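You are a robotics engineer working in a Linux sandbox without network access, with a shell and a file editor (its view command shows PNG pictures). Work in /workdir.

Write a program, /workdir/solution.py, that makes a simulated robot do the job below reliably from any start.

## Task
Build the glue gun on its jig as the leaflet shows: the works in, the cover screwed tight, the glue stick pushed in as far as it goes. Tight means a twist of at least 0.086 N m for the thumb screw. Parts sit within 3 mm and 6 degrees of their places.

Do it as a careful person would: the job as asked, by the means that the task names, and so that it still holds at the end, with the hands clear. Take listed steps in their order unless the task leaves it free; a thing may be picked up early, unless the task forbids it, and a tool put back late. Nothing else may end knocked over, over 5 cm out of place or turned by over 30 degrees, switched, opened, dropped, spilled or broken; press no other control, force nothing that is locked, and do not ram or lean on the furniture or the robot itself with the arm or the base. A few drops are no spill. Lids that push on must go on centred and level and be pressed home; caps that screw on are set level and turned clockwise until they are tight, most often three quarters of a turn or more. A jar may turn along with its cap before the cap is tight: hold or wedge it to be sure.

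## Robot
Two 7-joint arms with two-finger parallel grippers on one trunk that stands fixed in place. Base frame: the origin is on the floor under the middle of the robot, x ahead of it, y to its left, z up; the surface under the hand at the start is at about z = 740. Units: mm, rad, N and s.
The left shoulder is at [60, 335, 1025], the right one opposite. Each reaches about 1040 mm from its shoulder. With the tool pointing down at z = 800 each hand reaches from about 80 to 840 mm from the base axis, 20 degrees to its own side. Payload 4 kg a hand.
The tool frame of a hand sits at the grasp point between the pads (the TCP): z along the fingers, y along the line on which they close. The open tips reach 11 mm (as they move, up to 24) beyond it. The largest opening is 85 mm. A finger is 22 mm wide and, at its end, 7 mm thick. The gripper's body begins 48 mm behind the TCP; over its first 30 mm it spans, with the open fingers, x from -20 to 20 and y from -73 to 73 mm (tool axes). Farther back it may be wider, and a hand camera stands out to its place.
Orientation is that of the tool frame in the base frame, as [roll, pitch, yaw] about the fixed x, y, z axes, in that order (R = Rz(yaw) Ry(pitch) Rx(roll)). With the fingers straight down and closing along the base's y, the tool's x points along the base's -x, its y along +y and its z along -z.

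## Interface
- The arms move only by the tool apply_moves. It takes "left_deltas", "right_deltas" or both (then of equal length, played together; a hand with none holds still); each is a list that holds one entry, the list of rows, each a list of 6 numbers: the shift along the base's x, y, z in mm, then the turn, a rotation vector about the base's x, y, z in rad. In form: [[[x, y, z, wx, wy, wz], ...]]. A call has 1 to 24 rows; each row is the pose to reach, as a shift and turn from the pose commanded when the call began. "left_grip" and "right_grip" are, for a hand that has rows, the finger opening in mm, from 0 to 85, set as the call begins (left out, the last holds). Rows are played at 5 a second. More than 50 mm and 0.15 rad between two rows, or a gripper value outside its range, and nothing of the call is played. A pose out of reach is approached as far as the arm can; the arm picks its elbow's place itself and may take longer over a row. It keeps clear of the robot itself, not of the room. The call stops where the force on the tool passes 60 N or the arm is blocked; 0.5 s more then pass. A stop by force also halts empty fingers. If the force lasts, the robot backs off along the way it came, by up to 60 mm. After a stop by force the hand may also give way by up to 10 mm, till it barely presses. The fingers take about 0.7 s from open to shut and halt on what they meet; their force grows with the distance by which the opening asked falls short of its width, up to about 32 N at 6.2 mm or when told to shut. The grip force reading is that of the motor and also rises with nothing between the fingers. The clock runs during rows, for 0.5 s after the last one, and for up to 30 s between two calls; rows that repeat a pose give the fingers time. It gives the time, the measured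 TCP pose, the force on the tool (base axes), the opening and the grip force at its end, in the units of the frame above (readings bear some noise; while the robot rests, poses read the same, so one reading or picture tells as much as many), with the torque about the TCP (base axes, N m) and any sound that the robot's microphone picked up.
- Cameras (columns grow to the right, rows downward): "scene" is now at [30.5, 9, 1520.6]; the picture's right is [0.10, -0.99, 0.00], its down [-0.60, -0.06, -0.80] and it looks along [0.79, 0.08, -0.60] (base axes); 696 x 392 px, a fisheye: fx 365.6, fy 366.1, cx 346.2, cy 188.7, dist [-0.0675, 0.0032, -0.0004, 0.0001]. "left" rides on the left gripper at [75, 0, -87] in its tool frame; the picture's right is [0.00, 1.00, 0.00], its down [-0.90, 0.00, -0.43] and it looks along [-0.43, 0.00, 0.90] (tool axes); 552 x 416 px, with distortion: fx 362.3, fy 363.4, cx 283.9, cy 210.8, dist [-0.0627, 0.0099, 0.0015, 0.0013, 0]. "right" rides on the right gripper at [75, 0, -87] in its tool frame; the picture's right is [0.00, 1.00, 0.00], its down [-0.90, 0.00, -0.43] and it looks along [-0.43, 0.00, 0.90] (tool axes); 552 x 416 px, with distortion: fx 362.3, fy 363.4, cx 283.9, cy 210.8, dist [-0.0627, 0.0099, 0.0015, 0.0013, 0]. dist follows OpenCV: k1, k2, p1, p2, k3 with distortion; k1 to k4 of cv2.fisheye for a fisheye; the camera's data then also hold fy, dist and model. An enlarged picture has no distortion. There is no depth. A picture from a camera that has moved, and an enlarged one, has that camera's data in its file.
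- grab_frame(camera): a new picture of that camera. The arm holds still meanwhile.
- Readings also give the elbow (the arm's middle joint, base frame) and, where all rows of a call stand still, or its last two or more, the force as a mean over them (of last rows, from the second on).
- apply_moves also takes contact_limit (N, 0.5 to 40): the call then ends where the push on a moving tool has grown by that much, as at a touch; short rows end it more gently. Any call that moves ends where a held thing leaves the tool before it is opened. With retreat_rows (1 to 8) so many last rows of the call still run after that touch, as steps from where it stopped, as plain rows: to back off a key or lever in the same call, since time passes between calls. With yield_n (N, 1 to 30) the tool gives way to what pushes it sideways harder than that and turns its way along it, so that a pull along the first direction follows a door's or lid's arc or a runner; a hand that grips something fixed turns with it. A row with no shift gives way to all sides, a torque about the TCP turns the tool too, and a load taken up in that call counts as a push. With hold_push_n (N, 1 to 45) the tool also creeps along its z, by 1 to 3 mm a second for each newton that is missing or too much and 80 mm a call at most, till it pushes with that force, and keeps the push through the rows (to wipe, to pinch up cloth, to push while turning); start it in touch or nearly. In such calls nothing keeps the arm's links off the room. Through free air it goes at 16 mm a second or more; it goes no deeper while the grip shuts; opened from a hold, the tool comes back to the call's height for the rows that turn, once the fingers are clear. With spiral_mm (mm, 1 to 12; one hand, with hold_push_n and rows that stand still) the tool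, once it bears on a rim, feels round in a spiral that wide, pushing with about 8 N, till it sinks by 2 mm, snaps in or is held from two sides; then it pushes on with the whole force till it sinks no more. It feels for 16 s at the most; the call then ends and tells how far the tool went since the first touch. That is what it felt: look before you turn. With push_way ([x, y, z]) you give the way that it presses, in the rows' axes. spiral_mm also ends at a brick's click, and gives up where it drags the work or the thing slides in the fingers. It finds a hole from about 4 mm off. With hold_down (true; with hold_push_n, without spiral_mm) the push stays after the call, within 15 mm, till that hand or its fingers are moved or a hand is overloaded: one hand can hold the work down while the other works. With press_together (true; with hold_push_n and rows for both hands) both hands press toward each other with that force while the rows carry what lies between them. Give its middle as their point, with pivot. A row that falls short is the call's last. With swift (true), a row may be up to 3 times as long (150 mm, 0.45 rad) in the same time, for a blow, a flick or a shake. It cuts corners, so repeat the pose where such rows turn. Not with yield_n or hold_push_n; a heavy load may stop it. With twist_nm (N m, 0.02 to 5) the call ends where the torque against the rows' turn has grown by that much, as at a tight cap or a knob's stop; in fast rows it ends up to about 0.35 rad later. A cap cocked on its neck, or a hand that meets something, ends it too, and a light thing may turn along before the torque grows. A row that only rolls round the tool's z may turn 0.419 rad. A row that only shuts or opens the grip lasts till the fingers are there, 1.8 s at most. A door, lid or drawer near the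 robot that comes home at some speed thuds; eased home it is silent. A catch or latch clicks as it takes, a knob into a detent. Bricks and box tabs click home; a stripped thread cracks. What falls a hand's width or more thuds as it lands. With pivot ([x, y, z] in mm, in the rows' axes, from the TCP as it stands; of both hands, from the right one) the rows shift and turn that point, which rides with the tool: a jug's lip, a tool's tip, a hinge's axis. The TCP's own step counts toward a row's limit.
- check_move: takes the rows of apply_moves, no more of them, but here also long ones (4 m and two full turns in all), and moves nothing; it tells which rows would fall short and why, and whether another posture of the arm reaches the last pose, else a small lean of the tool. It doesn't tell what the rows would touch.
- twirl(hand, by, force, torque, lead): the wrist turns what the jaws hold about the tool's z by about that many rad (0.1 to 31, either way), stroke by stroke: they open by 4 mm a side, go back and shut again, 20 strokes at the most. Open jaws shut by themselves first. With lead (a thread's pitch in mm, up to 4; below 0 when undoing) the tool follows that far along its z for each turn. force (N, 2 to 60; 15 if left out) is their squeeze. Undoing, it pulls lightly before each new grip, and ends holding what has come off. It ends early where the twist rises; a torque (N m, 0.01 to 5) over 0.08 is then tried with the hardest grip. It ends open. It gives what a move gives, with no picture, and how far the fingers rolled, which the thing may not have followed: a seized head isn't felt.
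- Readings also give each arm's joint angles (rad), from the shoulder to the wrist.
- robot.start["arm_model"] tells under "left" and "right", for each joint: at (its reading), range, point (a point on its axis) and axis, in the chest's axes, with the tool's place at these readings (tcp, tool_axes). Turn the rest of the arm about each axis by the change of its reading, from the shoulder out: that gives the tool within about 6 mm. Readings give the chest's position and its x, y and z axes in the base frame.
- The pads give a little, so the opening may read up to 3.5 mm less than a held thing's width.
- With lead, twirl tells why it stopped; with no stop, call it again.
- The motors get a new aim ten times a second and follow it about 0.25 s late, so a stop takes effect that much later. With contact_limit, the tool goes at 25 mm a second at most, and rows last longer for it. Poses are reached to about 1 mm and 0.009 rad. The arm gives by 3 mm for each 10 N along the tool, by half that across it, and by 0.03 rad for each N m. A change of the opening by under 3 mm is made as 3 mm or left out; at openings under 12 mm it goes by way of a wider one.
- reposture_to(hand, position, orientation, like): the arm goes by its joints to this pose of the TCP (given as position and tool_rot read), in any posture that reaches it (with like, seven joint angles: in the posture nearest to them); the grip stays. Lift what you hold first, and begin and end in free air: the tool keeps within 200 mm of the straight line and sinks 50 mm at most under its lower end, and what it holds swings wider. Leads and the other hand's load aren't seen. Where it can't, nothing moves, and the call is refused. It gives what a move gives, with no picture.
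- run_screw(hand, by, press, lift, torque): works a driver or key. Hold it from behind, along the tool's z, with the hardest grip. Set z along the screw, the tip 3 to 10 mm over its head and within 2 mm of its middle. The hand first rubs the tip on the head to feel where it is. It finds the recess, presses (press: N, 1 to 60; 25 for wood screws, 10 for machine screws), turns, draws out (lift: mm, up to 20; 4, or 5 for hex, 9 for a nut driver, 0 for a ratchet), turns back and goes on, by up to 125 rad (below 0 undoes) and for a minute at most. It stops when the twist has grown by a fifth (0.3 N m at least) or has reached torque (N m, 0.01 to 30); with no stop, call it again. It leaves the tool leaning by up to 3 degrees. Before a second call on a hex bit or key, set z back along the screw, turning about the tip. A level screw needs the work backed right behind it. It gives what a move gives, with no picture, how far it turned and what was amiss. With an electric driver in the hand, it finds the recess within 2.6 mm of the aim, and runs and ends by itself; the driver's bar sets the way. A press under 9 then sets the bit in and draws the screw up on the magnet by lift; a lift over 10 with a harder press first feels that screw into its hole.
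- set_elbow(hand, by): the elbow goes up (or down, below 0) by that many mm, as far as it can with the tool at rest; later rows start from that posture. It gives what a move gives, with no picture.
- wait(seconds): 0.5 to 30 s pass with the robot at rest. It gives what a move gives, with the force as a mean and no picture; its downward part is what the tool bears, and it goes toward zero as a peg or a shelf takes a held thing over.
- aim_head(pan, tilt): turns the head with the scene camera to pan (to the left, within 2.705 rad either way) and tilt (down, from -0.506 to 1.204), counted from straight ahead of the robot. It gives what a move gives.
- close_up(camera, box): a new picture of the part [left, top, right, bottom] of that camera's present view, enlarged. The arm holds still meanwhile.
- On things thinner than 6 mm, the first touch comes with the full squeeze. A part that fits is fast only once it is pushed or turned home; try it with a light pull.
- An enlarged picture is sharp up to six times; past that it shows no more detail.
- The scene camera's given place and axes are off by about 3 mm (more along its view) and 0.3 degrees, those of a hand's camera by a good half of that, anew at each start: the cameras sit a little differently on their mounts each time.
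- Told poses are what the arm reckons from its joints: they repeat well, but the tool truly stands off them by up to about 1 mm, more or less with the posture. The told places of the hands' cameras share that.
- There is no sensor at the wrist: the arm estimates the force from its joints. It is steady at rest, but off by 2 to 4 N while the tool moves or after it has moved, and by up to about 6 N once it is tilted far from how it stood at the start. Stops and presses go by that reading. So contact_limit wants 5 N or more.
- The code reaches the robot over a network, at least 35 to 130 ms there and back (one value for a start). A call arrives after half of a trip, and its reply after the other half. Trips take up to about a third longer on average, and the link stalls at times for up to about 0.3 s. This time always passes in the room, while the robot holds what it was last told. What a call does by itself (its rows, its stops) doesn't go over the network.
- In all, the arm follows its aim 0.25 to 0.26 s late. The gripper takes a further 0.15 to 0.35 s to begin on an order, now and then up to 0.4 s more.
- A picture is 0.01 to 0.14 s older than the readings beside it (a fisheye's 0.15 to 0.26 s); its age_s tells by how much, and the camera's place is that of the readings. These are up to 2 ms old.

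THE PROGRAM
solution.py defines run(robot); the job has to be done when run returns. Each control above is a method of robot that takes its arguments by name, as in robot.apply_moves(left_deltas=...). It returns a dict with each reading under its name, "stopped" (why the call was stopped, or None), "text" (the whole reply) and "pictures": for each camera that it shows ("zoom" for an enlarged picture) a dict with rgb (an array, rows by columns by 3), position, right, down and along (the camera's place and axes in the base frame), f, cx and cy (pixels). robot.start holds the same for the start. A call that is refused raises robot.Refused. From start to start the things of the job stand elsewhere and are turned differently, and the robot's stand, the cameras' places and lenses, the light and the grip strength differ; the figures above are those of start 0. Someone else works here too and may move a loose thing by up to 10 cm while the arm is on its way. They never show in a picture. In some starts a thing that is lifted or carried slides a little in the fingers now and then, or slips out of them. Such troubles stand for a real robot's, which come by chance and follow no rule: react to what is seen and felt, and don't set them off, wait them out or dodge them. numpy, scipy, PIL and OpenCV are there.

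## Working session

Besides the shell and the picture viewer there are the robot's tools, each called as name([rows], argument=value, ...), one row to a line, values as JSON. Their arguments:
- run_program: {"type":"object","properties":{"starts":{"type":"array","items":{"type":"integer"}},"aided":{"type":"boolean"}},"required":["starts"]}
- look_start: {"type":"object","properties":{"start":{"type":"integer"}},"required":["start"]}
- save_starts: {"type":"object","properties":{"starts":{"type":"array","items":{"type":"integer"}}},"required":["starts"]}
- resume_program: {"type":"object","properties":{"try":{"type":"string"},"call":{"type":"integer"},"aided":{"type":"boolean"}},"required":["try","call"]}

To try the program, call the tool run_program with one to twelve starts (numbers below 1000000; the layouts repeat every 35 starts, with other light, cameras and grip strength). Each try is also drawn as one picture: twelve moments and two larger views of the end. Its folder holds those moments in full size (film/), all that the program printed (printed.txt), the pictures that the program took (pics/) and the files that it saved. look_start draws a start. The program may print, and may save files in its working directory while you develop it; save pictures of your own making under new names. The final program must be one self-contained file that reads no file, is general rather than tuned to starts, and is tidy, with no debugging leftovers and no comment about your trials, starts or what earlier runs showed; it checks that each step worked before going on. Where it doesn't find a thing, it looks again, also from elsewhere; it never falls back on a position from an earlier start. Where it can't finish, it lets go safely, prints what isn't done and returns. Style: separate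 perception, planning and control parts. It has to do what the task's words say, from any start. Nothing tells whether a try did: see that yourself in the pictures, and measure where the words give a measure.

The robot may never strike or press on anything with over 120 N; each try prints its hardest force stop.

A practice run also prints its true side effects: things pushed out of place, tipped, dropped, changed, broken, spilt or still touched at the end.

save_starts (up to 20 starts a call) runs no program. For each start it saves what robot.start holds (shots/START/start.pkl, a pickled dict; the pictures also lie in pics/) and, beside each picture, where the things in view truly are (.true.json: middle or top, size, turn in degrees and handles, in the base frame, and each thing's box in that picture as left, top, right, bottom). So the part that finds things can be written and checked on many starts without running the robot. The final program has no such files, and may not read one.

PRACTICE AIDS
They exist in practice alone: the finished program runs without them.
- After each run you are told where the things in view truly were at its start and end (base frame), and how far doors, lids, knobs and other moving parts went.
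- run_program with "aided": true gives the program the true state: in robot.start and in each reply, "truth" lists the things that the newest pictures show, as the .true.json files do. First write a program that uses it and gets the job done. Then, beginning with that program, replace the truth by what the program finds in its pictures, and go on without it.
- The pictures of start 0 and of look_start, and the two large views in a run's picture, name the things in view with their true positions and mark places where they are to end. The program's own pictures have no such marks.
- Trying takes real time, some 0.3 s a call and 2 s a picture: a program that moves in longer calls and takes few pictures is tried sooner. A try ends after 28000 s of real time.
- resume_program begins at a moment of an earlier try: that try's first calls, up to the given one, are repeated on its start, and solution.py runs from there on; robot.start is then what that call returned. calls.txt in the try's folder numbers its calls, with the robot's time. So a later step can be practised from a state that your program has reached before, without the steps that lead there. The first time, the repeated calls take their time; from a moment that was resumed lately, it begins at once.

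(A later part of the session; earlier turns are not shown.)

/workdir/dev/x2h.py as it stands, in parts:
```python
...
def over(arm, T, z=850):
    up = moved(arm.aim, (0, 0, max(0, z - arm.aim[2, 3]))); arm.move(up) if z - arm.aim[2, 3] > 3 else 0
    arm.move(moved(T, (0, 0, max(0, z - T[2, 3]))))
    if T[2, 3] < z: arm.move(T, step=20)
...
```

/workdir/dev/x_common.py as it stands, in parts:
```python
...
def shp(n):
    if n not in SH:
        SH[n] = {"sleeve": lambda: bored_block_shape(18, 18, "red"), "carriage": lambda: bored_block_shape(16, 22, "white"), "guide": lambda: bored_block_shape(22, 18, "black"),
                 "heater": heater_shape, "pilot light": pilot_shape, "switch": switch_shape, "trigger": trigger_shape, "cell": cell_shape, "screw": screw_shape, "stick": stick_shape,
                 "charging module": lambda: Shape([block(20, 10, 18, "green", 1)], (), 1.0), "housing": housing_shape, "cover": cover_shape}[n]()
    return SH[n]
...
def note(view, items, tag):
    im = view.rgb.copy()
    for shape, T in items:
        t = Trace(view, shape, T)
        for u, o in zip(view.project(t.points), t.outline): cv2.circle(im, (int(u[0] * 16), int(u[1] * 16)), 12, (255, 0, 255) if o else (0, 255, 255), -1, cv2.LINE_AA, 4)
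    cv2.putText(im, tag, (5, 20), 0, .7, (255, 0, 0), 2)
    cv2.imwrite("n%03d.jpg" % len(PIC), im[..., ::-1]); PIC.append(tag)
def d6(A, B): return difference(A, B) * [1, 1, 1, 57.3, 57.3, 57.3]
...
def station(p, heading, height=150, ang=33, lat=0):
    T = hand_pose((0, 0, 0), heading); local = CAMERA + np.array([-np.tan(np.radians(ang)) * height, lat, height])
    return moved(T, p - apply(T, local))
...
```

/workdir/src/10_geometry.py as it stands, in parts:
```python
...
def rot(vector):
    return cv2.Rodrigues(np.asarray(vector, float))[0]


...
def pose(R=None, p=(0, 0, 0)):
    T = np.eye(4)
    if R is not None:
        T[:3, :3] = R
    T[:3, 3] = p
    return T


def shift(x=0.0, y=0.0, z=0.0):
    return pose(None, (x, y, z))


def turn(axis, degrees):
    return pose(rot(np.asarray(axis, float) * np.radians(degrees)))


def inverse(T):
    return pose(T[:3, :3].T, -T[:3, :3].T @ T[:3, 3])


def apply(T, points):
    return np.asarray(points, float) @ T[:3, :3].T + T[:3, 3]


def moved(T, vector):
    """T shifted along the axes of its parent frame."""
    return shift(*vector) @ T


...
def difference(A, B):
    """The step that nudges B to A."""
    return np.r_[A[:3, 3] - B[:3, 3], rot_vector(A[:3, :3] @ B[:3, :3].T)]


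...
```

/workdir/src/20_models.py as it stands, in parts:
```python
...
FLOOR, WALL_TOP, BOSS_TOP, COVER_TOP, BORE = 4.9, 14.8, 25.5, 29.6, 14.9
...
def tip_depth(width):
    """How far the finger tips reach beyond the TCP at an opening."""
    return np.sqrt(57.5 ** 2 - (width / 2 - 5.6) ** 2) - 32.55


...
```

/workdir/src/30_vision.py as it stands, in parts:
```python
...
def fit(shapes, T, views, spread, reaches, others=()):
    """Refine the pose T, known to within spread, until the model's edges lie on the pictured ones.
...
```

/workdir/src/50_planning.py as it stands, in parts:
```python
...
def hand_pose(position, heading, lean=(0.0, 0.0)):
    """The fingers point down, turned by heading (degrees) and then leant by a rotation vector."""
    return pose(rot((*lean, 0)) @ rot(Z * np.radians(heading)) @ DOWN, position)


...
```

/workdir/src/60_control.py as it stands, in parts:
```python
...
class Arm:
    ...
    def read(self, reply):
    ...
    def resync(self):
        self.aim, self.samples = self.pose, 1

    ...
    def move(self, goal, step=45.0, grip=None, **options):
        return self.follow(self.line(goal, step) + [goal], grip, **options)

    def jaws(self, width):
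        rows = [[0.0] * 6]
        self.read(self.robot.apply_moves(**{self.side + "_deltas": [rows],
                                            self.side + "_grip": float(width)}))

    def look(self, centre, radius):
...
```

```bash
cd /workdir && for f in dev/build.sh dev/lib.py dev/x_common.py dev/x2h.py dev/x2.py dev/x3.py dev/x4.py dev/show.py dev/vz.py dev/truths.py; do echo "### $f"; cat $f; done; ls runs shots data
```

```text
### dev/build.sh
#!/bin/bash
# usage: build.sh [extra files appended]
cd /workdir; cat src/*.py "$@" > solution.py; python -m py_compile solution.py && wc -l solution.py
### dev/lib.py
import glob,pickle,sys,time,os
for _f in sorted(glob.glob('/workdir/src/*.py')): exec(compile(open(_f).read(),_f,'exec'))
import vz
np.set_printoptions(precision=3,suppress=True,linewidth=160)
def toolpose(p): return pose(Rotation.from_euler('xyz',p['rpy']).as_matrix(),p['tcp'])
def drawv(view,items,scale=1,others=()):
    im=cv2.resize(view.rgb,None,fx=scale,fy=scale,interpolation=cv2.INTER_CUBIC)
    for shape,T in items:
        t=Trace(view,shape,T,others)
        for u,o in zip((view.project(t.points)+.5)*scale-.5,t.outline): cv2.circle(im,(int(u[0]*16),int(u[1]*16)),12,(255,0,255) if o else (0,255,255),-1,cv2.LINE_AA,4)
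    return im
def hand_shape(w): return Shape([box(*b,'black') for b in hand_boxes(w)[:8]],(),1000)
### dev/x_common.py
import pickle, time
np.set_printoptions(precision=2, suppress=True, linewidth=170)
SH = {}
def shp(n):
    if n not in SH:
        SH[n] = {"sleeve": lambda: bored_block_shape(18, 18, "red"), "carriage": lambda: bored_block_shape(16, 22, "white"), "guide": lambda: bored_block_shape(22, 18, "black"),
                 "heater": heater_shape, "pilot light": pilot_shape, "switch": switch_shape, "trigger": trigger_shape, "cell": cell_shape, "screw": screw_shape, "stick": stick_shape,
                 "charging module": lambda: Shape([block(20, 10, 18, "green", 1)], (), 1.0), "housing": housing_shape, "cover": cover_shape}[n]()
    return SH[n]
TN = {"sleeve": "red stick sleeve", "carriage": "white feed carriage", "guide": "black stick guide", "heater": "heater", "pilot light": "pilot light module", "switch": "power switch",
      "trigger": "glue gun trigger", "cell": "battery cell", "screw": "thumb screw", "stick": "long glue stick", "charging module": "charging module", "housing": "glue gun housing", "cover": "glue gun cover"}
OFF = {"heater": (16.5, 0, 0), "trigger": (-5.3, 21.5, 0), "switch": (0, 0, -7), "pilot light": (0, 0, -3.75), "screw": (0, 0, 7), "housing": (.5, 67, -12.75), "cover": (.5, 67, 7.5)}
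def seed(truth, n, pick=lambda L: L[0]):
    t = pick([x for x in truth if x["name"] == TN[n]])
    return shift(*t["centre"]) @ turn(Z, t["yaw"]) @ shift(*OFF.get(n, (0, 0, 0)))
PIC = []
def note(view, items, tag):
    im = view.rgb.copy()
    for shape, T in items:
        t = Trace(view, shape, T)
        for u, o in zip(view.project(t.points), t.outline): cv2.circle(im, (int(u[0] * 16), int(u[1] * 16)), 12, (255, 0, 255) if o else (0, 255, 255), -1, cv2.LINE_AA, 4)
    cv2.putText(im, tag, (5, 20), 0, .7, (255, 0, 0), 2)
    cv2.imwrite("n%03d.jpg" % len(PIC), im[..., ::-1]); PIC.append(tag)
def d6(A, B): return difference(A, B) * [1, 1, 1, 57.3, 57.3, 57.3]
def calibrate(arm):
    V, W = [], []
    for w in (44, 22):
        arm.jaws(w); v = arm.look(apply(arm.pose, (0, 0, 12)), w / 2 + 8); v.pose = inverse(arm.pose) @ v.pose; v.blockers = []; v.slack = v.slack * .05; V.append(v); W.append(pad_shape(arm.width))
    T, _ = fit(W, np.eye(4), V, [3] * 3 + [.002] * 3, [4, 4, 3, 3, 2, 2, 1.5, 1, 1, .5, .5, .3, .3]); arm.mount = inverse(T)
    print("mount", arm.side, d6(T, np.eye(4))); note(V[0], [(W[0], T)], "cal"); arm.jaws(85)
def station(p, heading, height=150, ang=33, lat=0):
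    T = hand_pose((0, 0, 0), heading); local = CAMERA + np.array([-np.tan(np.radians(ang)) * height, lat, height])
    return moved(T, p - apply(T, local))
def settle(arm, T, n=3):
    for i in range(n):
        e = d6(arm.pose, T)
        if np.linalg.norm(e[:3]) < .12 and np.linalg.norm(e[3:]) < .12: break
        arm.move(T)
    return d6(arm.pose, T)
### dev/x2h.py
GR = {"sleeve": (90, 18, (0, 0, 1.5), 14.3), "heater": (0, 20, (0, 0, 1.5), 14.3), "guide": (90, 22, (0, 0, 3), 14.3), "carriage": (0, 22, (0, 0, 1.5), 14.3),
      "pilot light": (90, 11, (0, -3, 2), 13.8), "switch": (0, 7, (0, 0, 14), 11.3), "trigger": (-65, 13, (0, 0, 2.5), 13.3), "charging module": (0, 10, (0, 0, 2.5), 13.3), "cell": (0, 18, (0, 0, -3), 13.3)}
GR["cell"] = (90, 18, (0, 0, -3), 13.3)
def over(arm, T, z=850):
    up = moved(arm.aim, (0, 0, max(0, z - arm.aim[2, 3]))); arm.move(up) if z - arm.aim[2, 3] > 3 else 0
    arm.move(moved(T, (0, 0, max(0, z - T[2, 3]))))
    if T[2, 3] < z: arm.move(T, step=20)
def margin(arm, T): return abs(wrapped(attitude(T)[0] - arm.bearing(T), 155 * arm.sign) - 120 * arm.sign)
def measure(arm, name, T, r, spread=(2, 2, 1, .03, .03, .1), hs=(10, 90), height=165):
    V = []
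    for h in hs:
        az = arm.bearing(hand_pose(T[:3, 3], 0)); over(arm, station(T[:3, 3], az + h * arm.sign, height, 25), 830); V.append(arm.look(T[:3, 3], r))
    F, own = fit(shp(name), T, V, spread, [3, 3, 2, 2, 1.5, 1, 1, .6, .4, .3]); note(V[-1], [(shp(name), F)], name)
    print(name, "fit-seed", d6(F, T), "own", [o[:3] for o in own]); return F, V
def inhand(arm, name, rel, gun, r=45, placed=()):
    c = (arm.pose @ rel)[:3, 3]; v = arm.look(c - (0, 0, 8), r); v.slack = v.slack * .01
    P, _ = fit(shp(name), arm.pose @ rel, [v], (1, 1, .4, .02, .02, .02), [2, 1.5, 1, 1, .6, .4, .3])
    G, _ = fit(shp("housing"), gun, [v], (1, 1, .5, .003, .003, .005), [1.5, 1, .6, .4, .3], [(shp(name), P, .7)] + [(shp(n), gun @ S, 1) for n, S in placed])
    note(v, [(shp(name), P), (shp("housing"), G)], name + " in hand"); print(" in hand", d6(inverse(arm.pose) @ P, rel), "gun", d6(G, gun))
    return inverse(arm.pose) @ P, G
### dev/x2.py
def run(robot):
    L, R = Arm(robot, "left"), Arm(robot, "right"); truth = robot.start["truth"]
    calibrate(L); R.move(hand_pose((400, -420, 1050), 0)); L.move(hand_pose((400, 420, 1050), 0)); truth = truth + robot.grab_frame(camera="scene")["truth"]
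    gun, _ = measure(L, "housing", shift(740, 72, 752) @ turn(Z, -90), 110, (2, 2, 1, .005, .005, .02), (40, 130), 200); print(gun); placed = []
    for name, (hd, w, off, z) in GR.items():
        x, y, a = POCKETS[name][:3] if name in POCKETS else (*PIN, 0); S = shift(x, y, z + .6) @ turn(Z, a)
        T0 = seed(truth, name)
        if name == "cell": T0 = T0
        T, V = measure(L, name, T0, 42 if name in ("heater", "trigger", "cell") else 22, (2, 2, 1, .03, .03, .1))
        if name == "cell":
            T = pose(np.c_[unit(np.cross(T[:3, 1], Z)), T[:3, 1], np.cross(unit(np.cross(T[:3, 1], Z)), T[:3, 1])], T[:3, 3]); hd = 90
        syms = [np.eye(4)] if name in ("heater", "trigger") else [np.eye(4), turn(Z, 180)]
        opts = [(hand_pose(np.add(off, (0, 0, tip_depth(w))), hd + k), s) for k in (0, 180) for s in syms]
        G, s = min(opts, key=lambda o: max(margin(L, T @ o[1] @ o[0]), margin(L, gun @ S @ o[0]))); T = T @ s; pick = T @ G
        if name == "guide":
            G = hand_pose(off, 90) @ turn(Y, -12) @ shift(z=-tip_depth(w)); pick = T @ G
        L.jaws(w + 12); over(L, moved(pick, (0, 0, 25)), 830); st = L.move(pick, step=8, contact_limit=8); e = d6(L.pose, pick); L.jaws(0)
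        print(" picked", st, "err", e, "w", L.width, L.reply["left_grasp_force"], "call heading", round(L.heading)); rel = inverse(L.pose) @ T; rel[1, 3] = inverse(G)[1, 3]
        L.move(moved(L.aim, (0, 0, 20)), step=10); hover = 24 if name == "trigger" else 16; extra = 4.5 if name == "cell" else 0
        over(L, moved(gun @ S @ inverse(rel), (0, 0, hover)), 835)
        rel, g = inhand(L, name, rel, gun, placed=placed); goal = g @ S @ inverse(rel)
        L.move(moved(goal, (0, 0, hover - 3))); print(" before descent", d6(L.pose @ rel, g @ S), L.force)
        st = L.move(moved(goal, (0, 0, extra - (0 if extra else 2))), step=3, contact_limit=10); print(" descent", bool(st), d6(L.pose @ rel, g @ S), L.force, L.width)
        L.jaws(max(w + 4, 12.5)); L.move(moved(L.aim, (0, 0, 30)), step=10); L.jaws(60); v = L.look((g @ S)[:3, 3], 40)
        P, _ = fit(shp(name), g @ S, [v], (1, 1, 1, .03, .03, .03), [3, 2, 1, .6, .4], [(shp("housing"), g, .3)] + [(shp(n), gun @ q, 1) for n, q in placed]); note(v, [(shp(name), P)], name + " seated"); print(" seated", d6(P, g @ S))
        placed.append((name, S))
    over(L, station(apply(gun, (10, -50, 10)), 20, 220, 25)); note(L.look(apply(gun, (10, -50, 10)), 110), [], "all"); L.move(hand_pose((400, 420, 1050), 0))
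    S = dict(placed)["cell"]; top = apply(gun @ S, (0, 0, 9)); L.jaws(0); P = hand_pose(top + (0, 0, tip_depth(0)), 100); over(L, moved(P, (0, 0, 12)))
    for d in (0, -2, -4, -6, -8, -10):
        st = L.move(moved(P, (0, 0, d)), step=3, contact_limit=35); print("press", d, bool(st), d6(L.pose, P)[:3], L.force, [l for l in L.reply["text"].split("\n") if "sound" in l or "click" in l])
    L.move(moved(P, (0, 0, 40))); L.jaws(60); note(L.look(top, 45), [(shp("cell"), gun @ S)], "cell pressed"); over(L, hand_pose((400, 420, 1050), 0))
### dev/x3.py
def tail(r): return [l for l in r["text"].split("\n") if not l.startswith(("left", "right", "time", "chest", "head"))]
def run(robot):
    L, R = Arm(robot, "left"), Arm(robot, "right"); R.heading = -40
    R.mount = shift(1.28, 1.74, 2.18) @ pose(rot(np.radians([-.12, 0, .1]))); gun = shift(739.7, 71.7, 751.9) @ turn(Z, -90); S = shift(z=COVER_TOP)
    R.jaws(0)
    for xy in ((58, -120), (0, -10)):
        P = hand_pose(apply(gun, (*xy, COVER_TOP + tip_depth(0))), 0) if xy[1] < -50 else hand_pose(apply(gun, (*xy, COVER_TOP)), 0) @ turn(Y, -15) @ shift(z=-tip_depth(0) - 2.8)
        over(R, moved(P, (0, 0, 12)), 830)
        for d in (3, 1, -1, -3, -5, -7):
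            st = R.move(moved(P, (0, 0, d)), step=3, contact_limit=35); print("press", d, bool(st), d6(R.pose, P)[:3], R.force, tail(R.reply))
        R.move(moved(P, (0, 0, 20)))
    R.jaws(85); V = []
    for h, c in ((0, (40, -80, 15)), (20, (0, -20, 15))):
        c = apply(gun, c); over(R, station(c, h, 170, 45), 830); V.append(R.look(c, 80))
    C, _ = fit(shp("cover"), gun @ S @ turn(X, -.8), V, (2, 2, 2, .02, .02, .03), [4, 3, 2, 2, 1, 1, .5, .3]); print("cover", d6(C, gun @ S))
    g, _ = fit(shp("housing"), gun, V, (1, 1, .5, .003, .003, .01), [1.5, 1, .6, .4, .3], [(shp("cover"), C, .3)]); print("gun", d6(g, gun)); note(V[0], [], "cover"); note(V[1], [], "cover")
    T, V = measure(R, "screw", shift(593, -145, 768), 22, (2, 2, 1, .01, .01, .001)); G = hand_pose((0, 0, -3 + tip_depth(16)), 0); pick = hand_pose(T[:3, 3] + G[:3, 3], -90)
    R.jaws(28); over(R, moved(pick, (0, 0, 25)), 830); R.move(pick, step=8, contact_limit=8); R.jaws(0); print("screw", R.width); rel = inverse(R.pose) @ T
    R.move(moved(R.aim, (0, 0, 30)), step=10); print(R.force); top = C @ shift(*BOSSES[2], 4.5); top = pose(T[:3, :3], top[:3, 3]); over(R, moved(top @ inverse(rel), (0, 0, 20)), 845)
    v = R.look(apply(top, (0, 0, 5)), 35); v.slack = v.slack * .01
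    P, _ = fit(shp("screw"), R.pose @ rel, [v], (1, 1, .4, .02, .02, .001), [2, 1.5, 1, 1, .6, .4, .3]); C2, _ = fit(shp("cover"), C, [v], (1, 1, .4, .002, .002, .002), [2, 1.5, 1, 1, .6, .4, .3], [(shp("screw"), P, 1)])
    note(v, [(shp("screw"), P), (shp("cover"), C2)], "screw in hand"); print("in hand", d6(P, R.pose @ rel), d6(C2, C)); rel = inverse(R.pose) @ P
    top = pose(T[:3, :3], (C2 @ shift(*BOSSES[2], 4.5))[:3, 3]); goal = top @ inverse(rel)
    for d in (17, 13, 11, 9, 7, 5, 3, 1, -1):
        st = R.move(moved(goal, (0, 0, d)), step=2, contact_limit=6); print("down", d, bool(st), d6(R.pose @ rel, top)[:3], R.force, tail(R.reply))
        if st or R.force[2] > 5: break
    note(R.look(apply(top, (0, 0, 5)), 25), [], "set")
### dev/x4.py
def run(robot):
    L, R = Arm(robot, "left"), Arm(robot, "right"); print(R.width, R.pose[:3, 3]); out = []
    R.move(moved(R.aim, (0, 0, 120)))
    R.move(hand_pose((520, -110, 1000), 0, (1.35, 0))); c = apply(R.pose, (-15, 0, 25)); print(R.pose)
    for lean, h in (((-1.1, 0), 0), ((-1.5, 0), 60), ((-.8, .3), 90)):
        T = hand_pose((0, 0, 0), h, lean); T = moved(T, c - apply(T, CAMERA + 230 * np.array([-.43, 0, .9]))); L.move(T); print(d6(L.pose, T))
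        note(L.look(c, 100), [], "under")
        for q in ((75, -12, 25), (-50, 20, 25), (-45, -60, 25), (-45, 60, 25)):
            v = L.look(apply(R.pose, q), 38); note(v, [], "under")
### dev/show.py
import sys,glob,cv2,numpy as np; sys.path.insert(0,'/workdir/dev'); import vz
# show.py RUN cols scale idx...
d=sorted(glob.glob('/workdir/runs/*'))[-1] if sys.argv[1]=='last' else glob.glob(f'/workdir/runs/{sys.argv[1]}*')[0]
fs=sorted(glob.glob(d+'/n*.jpg')); idx=[]
for a in sys.argv[4:]: idx+=list(range(*map(int,a.split(':')))) if ':' in a else [int(a)]
idx=[i for i in (idx or range(len(fs))) if i<len(fs)]
vz.save('/tmp/a.png',vz.sheet([cv2.imread(fs[i])[...,::-1] for i in idx],int(sys.argv[2]),float(sys.argv[3]),['%50d'%i for i in idx])); print(d,len(fs))
### dev/vz.py
import numpy as np, cv2, pickle
from scipy.spatial.transform import Rotation as Rot
def rv(v): return Rot.from_rotvec(v).as_matrix()
def lg(R): return Rot.from_matrix(R).as_rotvec()
def project(pic,P):
    q=(np.asarray(P,float)-pic['position'])@np.array([pic['right'],pic['down'],pic['along']]).T
    x,y=q[...,0]/q[...,2],q[...,1]/q[...,2]
    if pic.get('model')=='radial':
        k1,k2,p1,p2,k3=pic['dist']; r2=x*x+y*y; k=1+r2*(k1+r2*(k2+r2*k3))
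        x,y=x*k+2*p1*x*y+p2*(r2+2*x*x),y*k+p1*(r2+2*y*y)+2*p2*x*y
    elif pic.get('model')=='fisheye':
        r=np.hypot(x,y)+1e-12; t=np.arctan(r); k=pic['dist']; s=t*(1+k[0]*t**2+k[1]*t**4+k[2]*t**6+k[3]*t**8)/r; x,y=x*s,y*s
    return np.stack([pic['cx']+pic['f']*x,pic['cy']+pic.get('fy',pic['f'])*y],-1)
def rect(pic,O,ex,ey,w,h,res):
    """image col along ex, row along -ey; O = centre"""
    u,v=np.meshgrid((np.arange(w)-w/2)*res,(h/2-np.arange(h))*res)
    P=np.array(O,float)+u[...,None]*np.array(ex)+v[...,None]*np.array(ey)
    m=project(pic,P).astype(np.float32)
    return cv2.remap(pic['rgb'],m[...,0],m[...,1],cv2.INTER_CUBIC)
def save(p,im): cv2.imwrite(p,np.ascontiguousarray(im[...,::-1]))
def sheet(ims,cols,scale=1,labels=None):
    h=max(i.shape[0] for i in ims); w=max(i.shape[1] for i in ims); rows=-(-len(ims)//cols)
    out=np.zeros((rows*h,cols*w,3),np.uint8)
    for k,i in enumerate(ims):
        out[k//cols*h:k//cols*h+i.shape[0],k%cols*w:k%cols*w+i.shape[1]]=i
        cv2.putText(out,str(labels[k] if labels else k),(k%cols*w+4,k//cols*h+22),0,0.7,(255,0,255),2)
    return cv2.resize(out,None,fx=scale,fy=scale,interpolation=cv2.INTER_AREA) if scale!=1 else out
def grid(im,cx,cy,res,step=10,col=(0,0,255)):
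    im=im.copy(); h,w=im.shape[:2]; ov=im.copy()
    for x in np.arange(np.ceil((cx-w/2*res)/step)*step,cx+w/2*res,step):
        u=int(round((x-cx)/res+w/2)); cv2.line(ov,(u,0),(u,h),col,1); cv2.putText(im,f'{x:.0f}',(u+2,12),0,0.45,(255,0,255),1); cv2.putText(ov,f'{x:.0f}',(u+2,12),0,0.45,(255,0,255),1)
    for y in np.arange(np.ceil((cy-h/2*res)/step)*step,cy+h/2*res,step):
        v=int(round(h/2-(y-cy)/res)); cv2.line(ov,(0,v),(w,v),col,1); cv2.putText(im,f'{y:.0f}',(2,v-2),0,0.45,(255,0,255),1); cv2.putText(ov,f'{y:.0f}',(2,v-2),0,0.45,(255,0,255),1)
    return cv2.addWeighted(im,0.7,ov,0.3,0)
def mosaic(pics,O,ex,ey,w,h,res):
    acc=np.zeros((h,w,3),np.uint8); best=np.full((h,w),1e9)
    u,v=np.meshgrid((np.arange(w)-w/2)*res,(h/2-np.arange(h))*res)
    P=np.array(O,float)+u[...,None]*np.array(ex)+v[...,None]*np.array(ey)
    for p in pics:
        m=project(p,P).astype(np.float32); im=cv2.remap(p['rgb'],m[...,0],m[...,1],cv2.INTER_CUBIC)
        H,W=p['rgb'].shape[:2]; d=np.maximum(abs(m[...,0]/W-.5),abs(m[...,1]/H-.5)); d=np.where(d<0.495,d+(p['f']<500),1e10)
        k=d<best; acc[k]=im[k]; best[k]=d[k]
    return acc
### dev/truths.py
import json,glob,collections,numpy as np
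def things(s):
    out=[]
    for cam in('scene','left','right'):
        t=json.load(open(f'/workdir/shots/{s}/pics/000_{cam}.true.json')); t=t if isinstance(t,list) else t['things']
        for x in t:
            if not any(y['name']==x['name'] and y.get('centre')==x.get('centre') for y in out): out.append(x)
    return out
if __name__=='__main__':
    D=collections.defaultdict(list)
    small='heater,red stick sleeve,white feed carriage,black stick guide,glue gun trigger,power switch,pilot light module,battery cell,charging module,thumb screw'.split(',')
    for s in range(23):
        T=things(s)
        for x in T:
            if x['name'] in small or x['name'] in('glue gun cover','long glue stick'): D[x['name']].append(f"{s}:{x.get('tilt')}" if x.get('tilt') else '.')
        P=[x for x in T if x['name'] in small]; d=sorted((round(np.linalg.norm(np.subtract(a['centre'],b['centre'])[:2])),a['name'][:9],b['name'][:9]) for i,a in enumerate(P) for b in P[:i])
        print(s,len(P),d[:2],[(x['name'][:5],x['centre'][:2],x['yaw']) for x in T if 'board' in x['name'] or 'jig' in x['name']])
    for k,v in D.items(): print(k,' '.join(v))
    print([x for x in things(0) if x['name'] in('glue gun leaflet','denim shorts','yellow backdrop cloth','glue gun jig')])
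data:
h13.pkl
hcal.pkl
hfit.pkl
hfit2.pkl
obs.pkl
p13.pkl
pfit.pkl

runs:
002_start1
003_start0
005_start0
006_start0
007_start13
008_start13
009_start6
010_start6
011_start6
012_start6
013_start6
014_start6
015_start6
016_start6
017_start6
018_start6

shots:
0
1
10
11
12
13
14
15
16
17
18
19
2
20
21
22
3
4
5
6
7
8
9
```

View /workdir/start0/pics/000_scene.png

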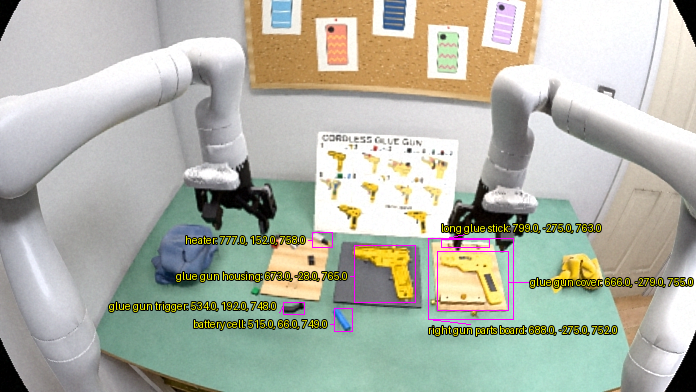

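```bash
cd /workdir
ls runs/018_start6 runs/018_start6/pics | head -40; tail -20 runs/017_start6/calls.txt | cut -c1-200; cat runs/016_start6/printed.txt | cut -c1-220 | tail -40; python dev/truths.py | cut -c1-330
```

```text
runs/018_start6:
calls.txt
film
film.png
n000.jpg
n001.jpg
n002.jpg
n003.jpg
n004.jpg
n005.jpg
n006.jpg
n007.jpg
n008.jpg
n009.jpg
n010.jpg
n011.jpg
n012.jpg
n013.jpg
n014.jpg
pics
printed.txt
solution.py

runs/018_start6/pics:
328_zoom.json
328_zoom.png
329_zoom.json
329_zoom.png
330_zoom.json
330_zoom.png
331_zoom.json
331_zoom.png
332_zoom.json
332_zoom.png
334_zoom.json
334_zoom.png
335_zoom.json
335_zoom.png
336_zoom.json
336_zoom.png
322 456.0 s apply_moves
323 456.1 s close_up
324 457.9 s apply_moves
325 459.3 s apply_moves
326 460.3 s apply_moves
327 462.1 s apply_moves
328 463.2 s apply_moves
329 464.6 s apply_moves
330 465.6 s apply_moves
331 467.3 s apply_moves
332 468.3 s apply_moves
333 468.4 s close_up
334 469.6 s apply_moves
335 470.8 s apply_moves
336 471.7 s apply_moves
337 472.7 s apply_moves
338 473.7 s apply_moves
339 474.7 s apply_moves
340 475.6 s apply_moves
341 475.7 s close_up
mount left [-0.46 -0.54 -0.01  0.04 -0.01 -0.11]
mount right [-1.28 -1.73 -2.19  0.12  0.   -0.1 ]
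housing fit-seed [-0.29 -0.32 -0.1  -0.08 -0.25 -0.05] own [array([0.01, 0.13, 0.02]), array([-0.01, -0.13, -0.02])]
probe 5 True gap 5.0 depth 6.25 [-1.7 -1.1  2.4]
probe 7.5 True gap 7.71 depth 6.36 [-2.5  0.   2.9]
probe 8.5 True gap 8.61 depth 6.36 [-1.5 -0.6  2.3]
probe 9.5 False gap 10.47 depth 9.97 [-1.4 -1.2  4.2]
probe 10.5 False gap 10.59 depth 10.77 [-1.3  0.3  1.7]
probe 11.5 False gap 11.88 depth 10.87 [-1.4  0.6  2.7]
probe 13 False gap 13.03 depth 10.87 [-0.6 -0.2  1.7]
probe 14.5 False gap 14.86 depth 10.97 [-1.1 -0.2  2.8]
cover fit-seed [-0.28  0.62 -1.18 -0.12  0.28 -0.03] own [array([-0.03, -0.21,  0.09]), array([ 0.02,  0.22, -0.13])]
heading (np.float64(10.467185838307943), array([-0.,  0.]))
cover None 42.5 [-0.06 -0.58  0.37  0.1   0.01 -0.01]
in hand [ 0.51  0.2   0.42 -0.33 -0.74 -0.02] gun [ 0.19  0.18  0.05 -0.    0.   -0.02]
descent None [ 0.04 -0.6   1.16 -0.13  0.08 -0.06] [-3.2  0.9  6.3] []
cover fit-seed [-0.37 -0.7   0.15 -0.02  1.7  -0.07] own [array([ 0.02, -0.07, -0.  ]), array([-0.03,  0.06,  0.  ])]
cover seated [-0.37 -0.7   0.15 -0.02  1.7  -0.07]
array([[ -0.  ,   1.  ,  -0.  , 739.71],
       [ -1.  ,  -0.  ,   0.  ,  71.68],
       [  0.  ,   0.  ,   1.  , 751.9 ],
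       [  0.  ,   0.  ,   0.  ,   1.  ]]) array([[ -0.  ,   1.  ,   0.03, 739.21],
       [ -1.  ,  -0.  ,   0.  ,  71.02],
       [  0.  ,  -0.03,   1.  , 781.65],
       [  0.  ,   0.  ,   0.  ,   1.  ]]) array([[ 1.  , -0.  , -0.  ,  1.28],
       [ 0.  ,  1.  ,  0.  ,  1.74],
       [ 0.  , -0.  ,  1.  ,  2.18],
       [ 0.  ,  0.  ,  0.  ,  1.  ]]) array([[ 1.  , -0.  ,  0.  ,  0.46],
       [ 0.  ,  1.  ,  0.  ,  0.54],
       [-0.  , -0.  ,  1.  ,  0.01],
       [ 0.  ,  0.  ,  0.  ,  1.  ]])
0 12 [(35, 'pilot lig', 'red stick'), (45, 'charging ', 'power swi')] [('right', [688.0, -275.0], -90.0)]
1 12 [(29, 'charging ', 'power swi'), (46, 'power swi', 'red stick')] [('right', [638.0, -325.0], -90.0)]
2 12 [(46, 'charging ', 'pilot lig'), (59, 'charging ', 'white fee')] [('left ', [612.0, 219.0], -85.0), ('right', [638.0, -275.0], -90.0)]
3 12 [(39, 'charging ', 'red stick'), (45, 'thumb scr', 'thumb scr')] [('left ', [628.0, 160.0], -90.0), ('glue ', [628.0, -70.0], -90.0)]
4 12 [(40, 'thumb scr', 'thumb scr'), (51, 'white fee', 'heater')] [('left ', [628.0, 210.0], -90.0), ('right', [644.0, -279.0], -87.0)]
5 12 [(49, 'power swi', 'heater'), (62, 'charging ', 'red stick')] [('left ', [628.0, 210.0], -90.0), ('right', [638.0, -275.0], -90.0)]
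6 12 [(31, 'charging ', 'red stick'), (32, 'pilot lig', 'power swi')] [('right', [688.0, -175.0], -90.0), ('left ', [678.0, 310.0], -90.0)]
7 12 [(39, 'pilot lig', 'red stick'), (48, 'black sti', 'heater')] [('left ', [629.0, 205.0], -90.0)]
8 12 [(59, 'black sti', 'white fee'), (59, 'white fee', 'heater')] [('right', [665.0, -230.0], -102.0), ('left ', [678.0, 260.0], -90.0)]
9 9 [(63, 'white fee', 'heater'), (78, 'battery c', 'glue gun ')] [('right', [638.0, -325.0], -90.0), ('glue ', [628.0, -70.0], -90.0)]
10 12 [(48, 'charging ', 'battery c'), (52, 'glue gun ', 'black sti')] [('right', [688.0, -225.0], -90.0)]
11 12 [(48, 'charging ', 'pilot lig'), (50, 'charging ', 'battery c')] [('right', [633.0, -224.0], -87.0)]
12 12 [(55, 'charging ', 'red stick'), (62, 'black sti', 'white fee')] [('right', [698.0, -228.0], -91.0)]
13 12 [(42, 'charging ', 'white fee'), (50, 'pilot lig', 'red stick')] [('left ', [611.0, 228.0], -95.0)]
14 12 [(38, 'pilot lig', 'red stick'), (48, 'black sti', 'white fee')] [('left ', [678.0, 260.0], -90.0), ('right', [688.0, -225.0], -90.0)]
15 12 [(53, 'pilot lig', 'power swi'), (55, 'pilot lig', 'red stick')] [('left ', [628.0, 160.0], -90.0), ('right', [638.0, -325.0], -90.0)]
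16 12 [(29, 'pilot lig', 'power swi'), (41, 'black sti', 'heater')] [('left ', [678.0, 160.0], -90.0), ('glue ', [678.0, -70.0], -90.0)]
17 12 [(43, 'thumb scr', 'thumb scr'), (60, 'black sti', 'white fee')] [('right', [638.0, -275.0], -90.0)]
18 12 [(55, 'white fee', 'red stick'), (59, 'black sti', 'heater')] [('left ', [630.0, 205.0], -86.0), ('glue ', [628.0, -20.0], -90.0)]
19 12 [(43, 'pilot lig', 'white fee'), (45, 'thumb scr', 'thumb scr')] [('left ', [678.0, 110.0], -90.0)]
20 12 [(37, 'thumb scr', 'thumb scr'), (45, 'thumb scr', 'thumb scr')] [('right', [619.0, -272.0], -90.0)]
21 12 [(33, 'black sti', 'heater'), (48, 'black sti', 'white fee')] [('right', [688.0, -225.0], -90.0), ('left ', [678.0, 260.0], -90.0)]
22 12 [(40, 'battery c', 'power swi'), (45, 'thumb scr', 'thumb scr')] [('left ', [678.0, 210.0], -90.0), ('right', [690.0, -282.0], -88.0)]
heater . . . . . . . . . . . . . . . . . . . . . . .
red stick sleeve . . . . 4:90 5:90 . . 8:90 10:90 . . . . . 16:90 17:90 . 19:90 . 21:90 .
white feed carriage . . . . . . . . . . . . . . . 15:90 . . . . . . .
black stick guide . 1:90 . . . 5:90 . . 8:90 . . . 12:90 13:90 . . . . . 19:90 . . 22:90
glue gun trigger 0:3 1:3 2:3 3:3 4:3 5:3 6:3 7:3 8:18 9:5 10:4 11:3 12:8 13:3 14:3 15:18 16:6 17:3 18:3 19:90 20:5 21:5 22:3
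power switch 0:90 . . 3:90 . 5:90 . . . . 11:90 12:90 . . . . 17:90 18:90 . . 21:90 22:90
pilot light module . . . . . . . 7:90 . . 11:90 12:90 . . . . 17:90 . . . . .
battery cell . 1:45 2:9 . 4:14 5:171 6:7 . . . 10:7 11:7 . 13:84 . . . 17:8 . 19:140 20:7 21:179 22:9
charging module 0:90 . . . 4:90 . . 7:90 . 9:90 . . 12:90 . . 15:90 . . . 19:38 20:90 . 22:90
glue gun cover . . . . . . . . . . . . . . . . . . . . . . .
long glue stick 0:8 1:8 2:8 3:8 4:8 5:8 6:8 7:8 8:8 9:8 10:8 11:8 12:8 13:8 14:8 15:8 16:8 17:8 18:8 19:8 20:8 21:8 22:8
thumb screw 0:98 . 0:90 1:90 . 1:90 . 2:99 2:180 . . 3:90 . 4:90 4:90 5:90 . 5:90 6:90 . 6:90 . 7:90 7:90 8:90 8:90 8:90 9:90 9:90 9:90 10:90 . 10:90 . 11:90 . 12:90 12:90 12:90 . 13:90 13:90 . 14:101 14:90 15:180 15:180 15:90 16:90 . . . 17:90 17:90 . 18:90 18:90 . . 19:90 . . 20:101 21:90 . 21:90 . . 22:90
[]
```

```bash
cd /workdir && sed -n '/def run/,$p' runs/016_start6/solution.py | cut -c1-330; sed -n 270,300p runs/016_start6/calls.txt; python dev/show.py 018 3 0.8 0 1 2 5 6 10
```

```text
def run(robot):
    L, R = Arm(robot, "left"), Arm(robot, "right"); L.heading = 0
    calibrate(L); calibrate(R)
    gun, _ = measure(L, "housing", shift(740, 72, 752) @ turn(Z, -90), 110, (2, 2, 1, .005, .005, .02), (40, 130), 200)
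    L.jaws(0)
    for d in (5, 7.5, 8.5, 9.5, 10.5, 11.5, 13, 14.5):
        P = gun @ shift(*BOSSES[2], BOSS_TOP) @ turn(Z, 100.5) @ hand_pose((0, -4.6 - d, tip_depth(0)), 0)
        if abs(wrapped(attitude(P)[0], 120) - 120) > 90: P = P @ turn(Z, 180)
        over(L, moved(P, (0, 0, 4)), 805); st = L.move(moved(P, (0, 0, -11)), step=2, contact_limit=5)
        q = apply(inverse(gun @ shift(*BOSSES[2], BOSS_TOP) @ turn(Z, 100.5)), apply(L.pose, (0, 0, tip_depth(0))))
        print("probe", d, bool(st), "gap", round(-q[1] - 4.6, 2), "depth", round(-q[2], 2), L.force); L.move(moved(P, (0, 0, 4)))
    over(L, hand_pose((400, 420, 1050), 0))
    C, _ = measure(R, "cover", shift(733, -179.5, 763) @ turn(Z, -90), 110, (2, 2, 1, .01, .01, .03), (40, 130), 200)
    G = shift(45.5, -55, -9) @ turn(Z, 10.5) @ hand_pose((0, 0, tip_depth(42)), 90); pick = C @ G; print("heading", attitude(pick))
    R.jaws(56); over(R, moved(pick, (0, 0, 25))); st = R.move(pick, step=8, contact_limit=8); R.jaws(0); print("cover", st, R.width, d6(R.pose, pick)); rel = inverse(R.pose) @ C
    R.move(moved(R.aim, (0, 0, 25)), step=10); S = shift(z=COVER_TOP); over(R, moved(gun @ S @ inverse(rel), (0, 0, 24)), 845)
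    v = R.look(apply(gun, (45, -70, 30)), 85); v.slack = v.slack * .01
    P, _ = fit(shp("cover"), R.pose @ rel, [v], (1, 1, .5, .02, .02, .02), [3, 2, 1.5, 1, 1, .6, .4, .3])
    g, _ = fit(shp("housing"), gun, [v], (1, 1, .5, .003, .003, .005), [1.5, 1, .6, .4, .3], [(shp("cover"), P, .7)]); note(v, [(shp("cover"), P)], "cover in hand")
    print("in hand", d6(P, R.pose @ rel), "gun", d6(g, gun)); rel = inverse(R.pose) @ P; goal = gun @ S @ inverse(rel)
    R.move(moved(goal, (0, 0, 20))); st = R.move(moved(goal, (0, 0, -2.5)), step=3, contact_limit=10); print("descent", st, d6(R.pose @ rel, gun @ S), R.force, tail(R.reply))
    R.jaws(52); R.move(moved(R.aim, (0, 0, 30)), step=10); R.jaws(85)
    C, _ = measure(R, "cover", gun @ S, 110, (2, 2, 2, .02, .02, .03), (10, 60), 200); print("cover seated", d6(C, gun @ S))
    pickle.dump((gun, C, L.mount, R.mount), open("state.pkl", "wb")); print(repr(gun.round(4)), repr(C.round(4)), repr(R.mount.round(5)), repr(L.mount.round(5)))
270 389.2 s apply_moves
271 389.2 s close_up
272 392.4 s apply_moves
273 392.5 s close_up
274 394.1 s apply_moves
275 398.2 s apply_moves
276 399.6 s apply_moves
277 401.4 s apply_moves
278 403.4 s apply_moves
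279 404.7 s apply_moves
280 405.9 s apply_moves
281 408.1 s apply_moves
282 409.3 s apply_moves
283 409.4 s close_up
284 410.4 s apply_moves
285 412.8 s apply_moves
286 414.4 s apply_moves
287 415.8 s apply_moves
288 417.2 s apply_moves
289 418.2 s apply_moves
290 419.5 s apply_moves
291 419.6 s close_up
292 420.4 s apply_moves
293 420.4 s close_up
/workdir/runs/018_start6 15
```

View /tmp/a.png

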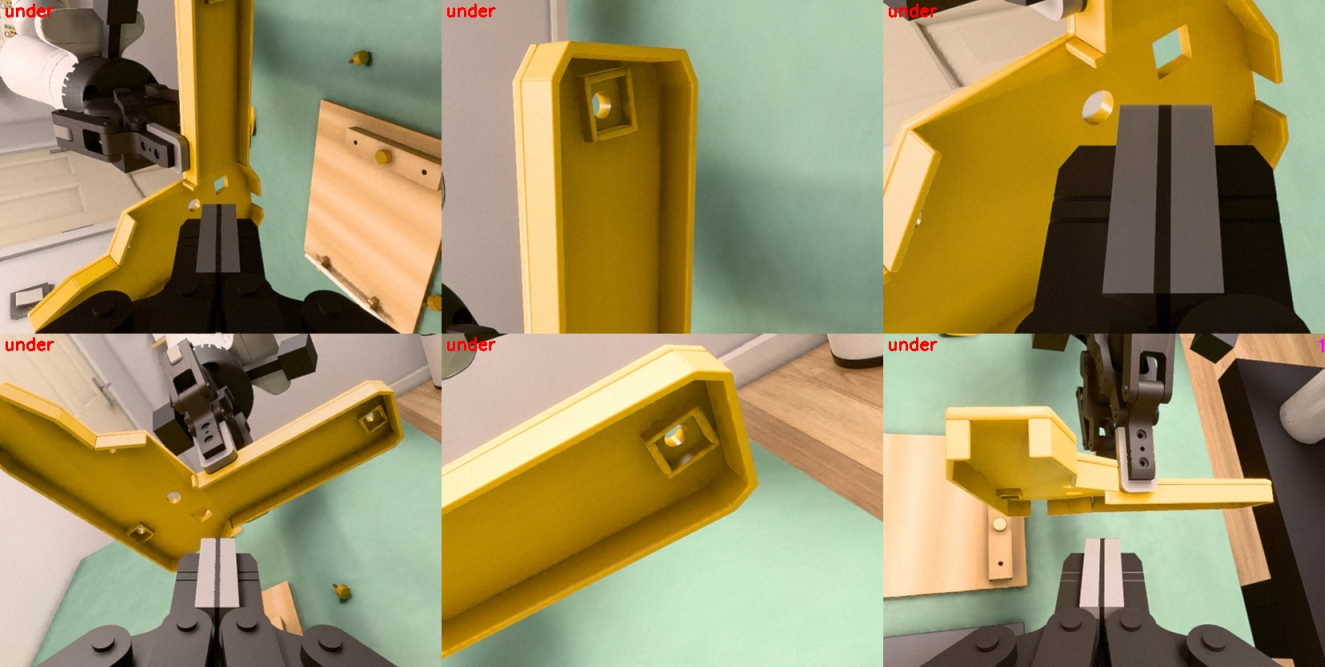

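```bash
cd /workdir && cat > dev/x5.py <<'E'
def tail(r): return [l for l in r["text"].split("\n") if not l.startswith(("left", "right", "time", "chest", "head"))]
def run(robot):
    L, R = Arm(robot, "left"), Arm(robot, "right")
    R.mount = shift(1.28, 1.74, 2.18) @ pose(rot(np.radians([-.12, 0, .1]))); gun = shift(739.7, 71.7, 751.9) @ turn(Z, -90); S = shift(z=COVER_TOP)
    G = shift(45.5, -55, -9) @ turn(Z, 10.5) @ hand_pose((0, 0, tip_depth(42)), 90); rel = inverse(G)
    over(R, moved(gun @ S @ inverse(rel), (0, 0, 24)), 845)
    v = R.look(apply(gun, (45, -70, 30)), 85); v.slack = v.slack * .01
    P, _ = fit(shp("cover"), R.pose @ rel, [v], (1, 1, .5, .02, .02, .02), [3, 2, 1.5, 1, 1, .6, .4, .3])
    g, _ = fit(shp("housing"), gun, [v], (1, 1, .5, .003, .003, .005), [1.5, 1, .6, .4, .3], [(shp("cover"), P, .7)]); note(v, [(shp("cover"), P)], "cover in hand")
    print("in hand", d6(P, R.pose @ rel), "gun", d6(g, gun)); rel = inverse(R.pose) @ P; goal = gun @ S @ inverse(rel)
    goal = moved(goal, (0.3, -0.8, 0))
    R.move(moved(goal, (0, 0, 20))); st = R.move(moved(goal, (0, 0, -1)), step=3, contact_limit=7); print("descent", st, d6(R.pose @ rel, gun @ S), R.force, tail(R.reply))
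    base = R.aim
    for r in (0, 1, 1.5, 2):
        rows = [[r * np.cos(a), r * np.sin(a), 0, 0, 0, 0] for a in np.arange(12) * np.pi / 4] + [[0] * 6] * 2
        rep = R.read(robot.apply_moves(right_deltas=[rows], hold_push_n=10)); print("wiggle", r, d6(R.pose @ rel, gun @ S), R.force, R.reply["right_ft_torque"], tail(rep))
        v = R.look(apply(gun, (45, -70, 30)), 85); v.slack = v.slack * .01
        P, _ = fit(shp("cover"), R.pose @ rel, [v], (1, 1, .5, .02, .02, .02), [3, 2, 1.5, 1, 1, .6, .4, .3]); print("   cover", d6(P, gun @ S)); note(v, [], "wiggle")
    R.resync(); R.jaws(52); R.move(moved(R.aim, (0, 0, 30)), step=10); R.jaws(85)
    V = []
    for h, c in ((0, (40, -80, 15)), (20, (0, -20, 15))):
        c = apply(gun, c); over(R, station(c, h, 170, 45), 830); V.append(R.look(c, 80))
    C, _ = fit(shp("cover"), gun @ S, V, (2, 2, 2, .02, .02, .03), [4, 3, 2, 2, 1, 1, .5, .3]); print("cover", d6(C, gun @ S)); note(V[0], [], "cover"); note(V[1], [], "cover")
E
dev/build.sh dev/x_common.py dev/x2h.py dev/x5.py
```

```text
701 solution.py
```

resume_program(try="016_start6", call=280)

```text
start 6: the program ran to its end; ended at 435 s after 21 calls; force stops 0; side effects: none; picture: runs/019_start6/film.png
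truly, at the start (base frame, mm): heater middle [753.0, 282.0, 758.0], turned -90.0 degrees; red stick sleeve middle [641.0, 361.0, 758.0], turned -4.0 degrees; white feed carriage middle [702.0, 325.0, 758.0], turned 71.0 degrees; black stick guide middle [711.0, 253.0, 758.0], turned -26.0 degrees; glue gun trigger middle [511.0, 240.0, 748.0], turned 92.0 degrees; power switch middle [747.0, 389.0, 762.0], turned 112.0 degrees; pilot light module middle [774.0, 371.0, 761.0], turned -89.0 degrees; battery cell middle [623.0, 311.0, 757.0], turned -90.0 degrees; charging module middle [671.0, 369.0, 757.0], turned -98.0 degrees; glue gun cover middle [666.0, -179.0, 755.0], turned -90.0 degrees; long glue stick middle [799.0, -175.0, 763.0], turned -90.0 degrees; thumb screw middle [741.0, -66.0, 748.0], turned -43.0 degrees; thumb screw middle [593.0, -145.0, 761.0], turned -90.0 degrees; thumb screw middle [504.0, -222.0, 748.0], turned -67.0 degrees; right gun parts board middle [688.0, -175.0, 752.0], turned -90.0 degrees; left gun parts board middle [678.0, 310.0, 748.0], turned -90.0 degrees
truly, at the end (base frame, mm): heater middle [741.0, 149.0, 767.0], turned -90.0 degrees; red stick sleeve middle [741.0, 100.0, 767.0], turned 90.0 degrees; white feed carriage middle [740.0, 68.0, 767.0], turned 90.0 degrees; black stick guide middle [740.0, 18.0, 767.0], turned 90.0 degrees; glue gun trigger middle [688.0, 70.0, 765.0], turned -88.0 degrees; power switch middle [717.0, 25.0, 771.0], turned 90.0 degrees; pilot light module middle [719.0, 48.0, 771.0], turned -90.0 degrees; battery cell middle [667.0, 22.0, 766.0], turned 100.0 degrees; glue gun cover middle [675.0, 72.0, 777.0], turned -90.0 degrees; long glue stick middle [799.0, -175.0, 763.0], turned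 -90.0 degrees; thumb screw middle [741.0, -66.0, 748.0], turned -43.0 degrees; glue gun housing middle [673.0, 73.0, 765.0], turned -90.0 degrees; glue gun jig middle [678.0, 80.0, 750.0], turned -90.0 degrees; right gun parts board middle [688.0, -175.0, 752.0], turned -90.0 degrees; glue gun leaflet middle [929.0, 46.0, 873.0], turned -91.0 degrees; left gun parts board middle [678.0, 310.0, 748.0], turned -90.0 degrees
in hand [ 0.53  0.1   0.3  -0.17 -0.83 -0.04] gun [ 0.33  0.29  0.08  0.    0.01 -0.02]
descent stopped in row 8 (right hand): the force on the tool changed by as much as was asked; the commanded pose now lies on the row's line, as far along as the tool got [ 1.07 -1.27  3.61 -0.07 -0.28 -0.14] [-2.9  0.6  0.7] ["stopped in row 8 (right hand): the force on the tool changed by as much as was asked; the commanded pose now lies on the row's line, as far along as the tool got"]
wiggle 0 [ 1.62 -0.92  3.96  0.15 -0.48 -0.14] [-4.4 -1.   9.5] [0.07, -0.08, 0.03] []
   cover [ 1.2  -0.67  3.86  0.25 -0.53 -0.09]
wiggle 1 [ 2.46 -0.63  3.82  0.12 -0.66 -0.14] [-4.4 -1.   8.8] [0.04, -0.21, -0.01] []
   cover [ 1.88 -0.28  3.84  0.12 -0.54 -0.05]
wiggle 1.5 [ 2.66 -0.5   3.89  0.23 -0.64 -0.14] [-4.1 -0.3  8.9] [0.08, -0.26, -0.02] []
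   cover [ 2.08 -0.02  3.9   0.24 -0.51 -0.03]
wiggle 2 [ 3.41  0.2   4.    0.22 -0.87 -0.14] [-3.5 -0.6  9.5] [0.05, -0.16, -0.03] []
   cover [ 3.14  0.56  3.92  0.33 -0.52  0.1 ]
cover [ 1.34  0.61  0.56 -0.24  1.7   0.35]
```

```bash
cd /workdir && python - <<'E'
s=open('dev/x5.py').read()
a=s.index("    goal = moved(goal, (0.3"); b=s.index("    R.resync(); R.jaws(52)")
s=s[:a]+'''    R.move(moved(goal, (0, 0, 20))); print("hover", d6(R.pose @ rel, gun @ S))
    st = R.move(moved(goal, (0, 0, -1)), step=3, contact_limit=7); print("descent", bool(st), d6(R.pose @ rel, gun @ S), R.force)
    for dx, dy in ((0, 0), (1, 0), (1, 1), (0, 1), (-1, 1), (-1, 0), (-1, -1), (0, -1), (1, -1), (2, 0), (2, 2), (0, 2), (-2, 2), (-2, 0), (-2, -2), (0, -2), (2, -2), (0, 0)):
        T = moved(goal, (dx, dy, 1.5)); R.read(robot.apply_moves(right_deltas=[[difference(T, R.aim).tolist()]])); R.aim = T
        print("at", dx, dy, d6(R.pose @ rel, gun @ S), R.force, R.reply["right_ft_torque"])
    st = R.move(moved(goal, (0, 0, -4)), step=3, contact_limit=10); print("descent", bool(st), d6(R.pose @ rel, gun @ S), R.force, R.reply["right_ft_torque"])
    v = R.look(apply(gun, (45, -70, 30)), 85); v.slack = v.slack * .01
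    P, _ = fit(shp("cover"), R.pose @ rel, [v], (1, 1, .5, .02, .02, .02), [3, 2, 1.5, 1, 1, .6, .4, .3]); print("   cover", d6(P, gun @ S)); note(v, [], "wiggle")
'''+s[b:].replace("R.resync(); ","")
open('dev/x5.py','w').write(s)
E
dev/build.sh dev/x_common.py dev/x2h.py dev/x5.py
```

```text
701 solution.py
```

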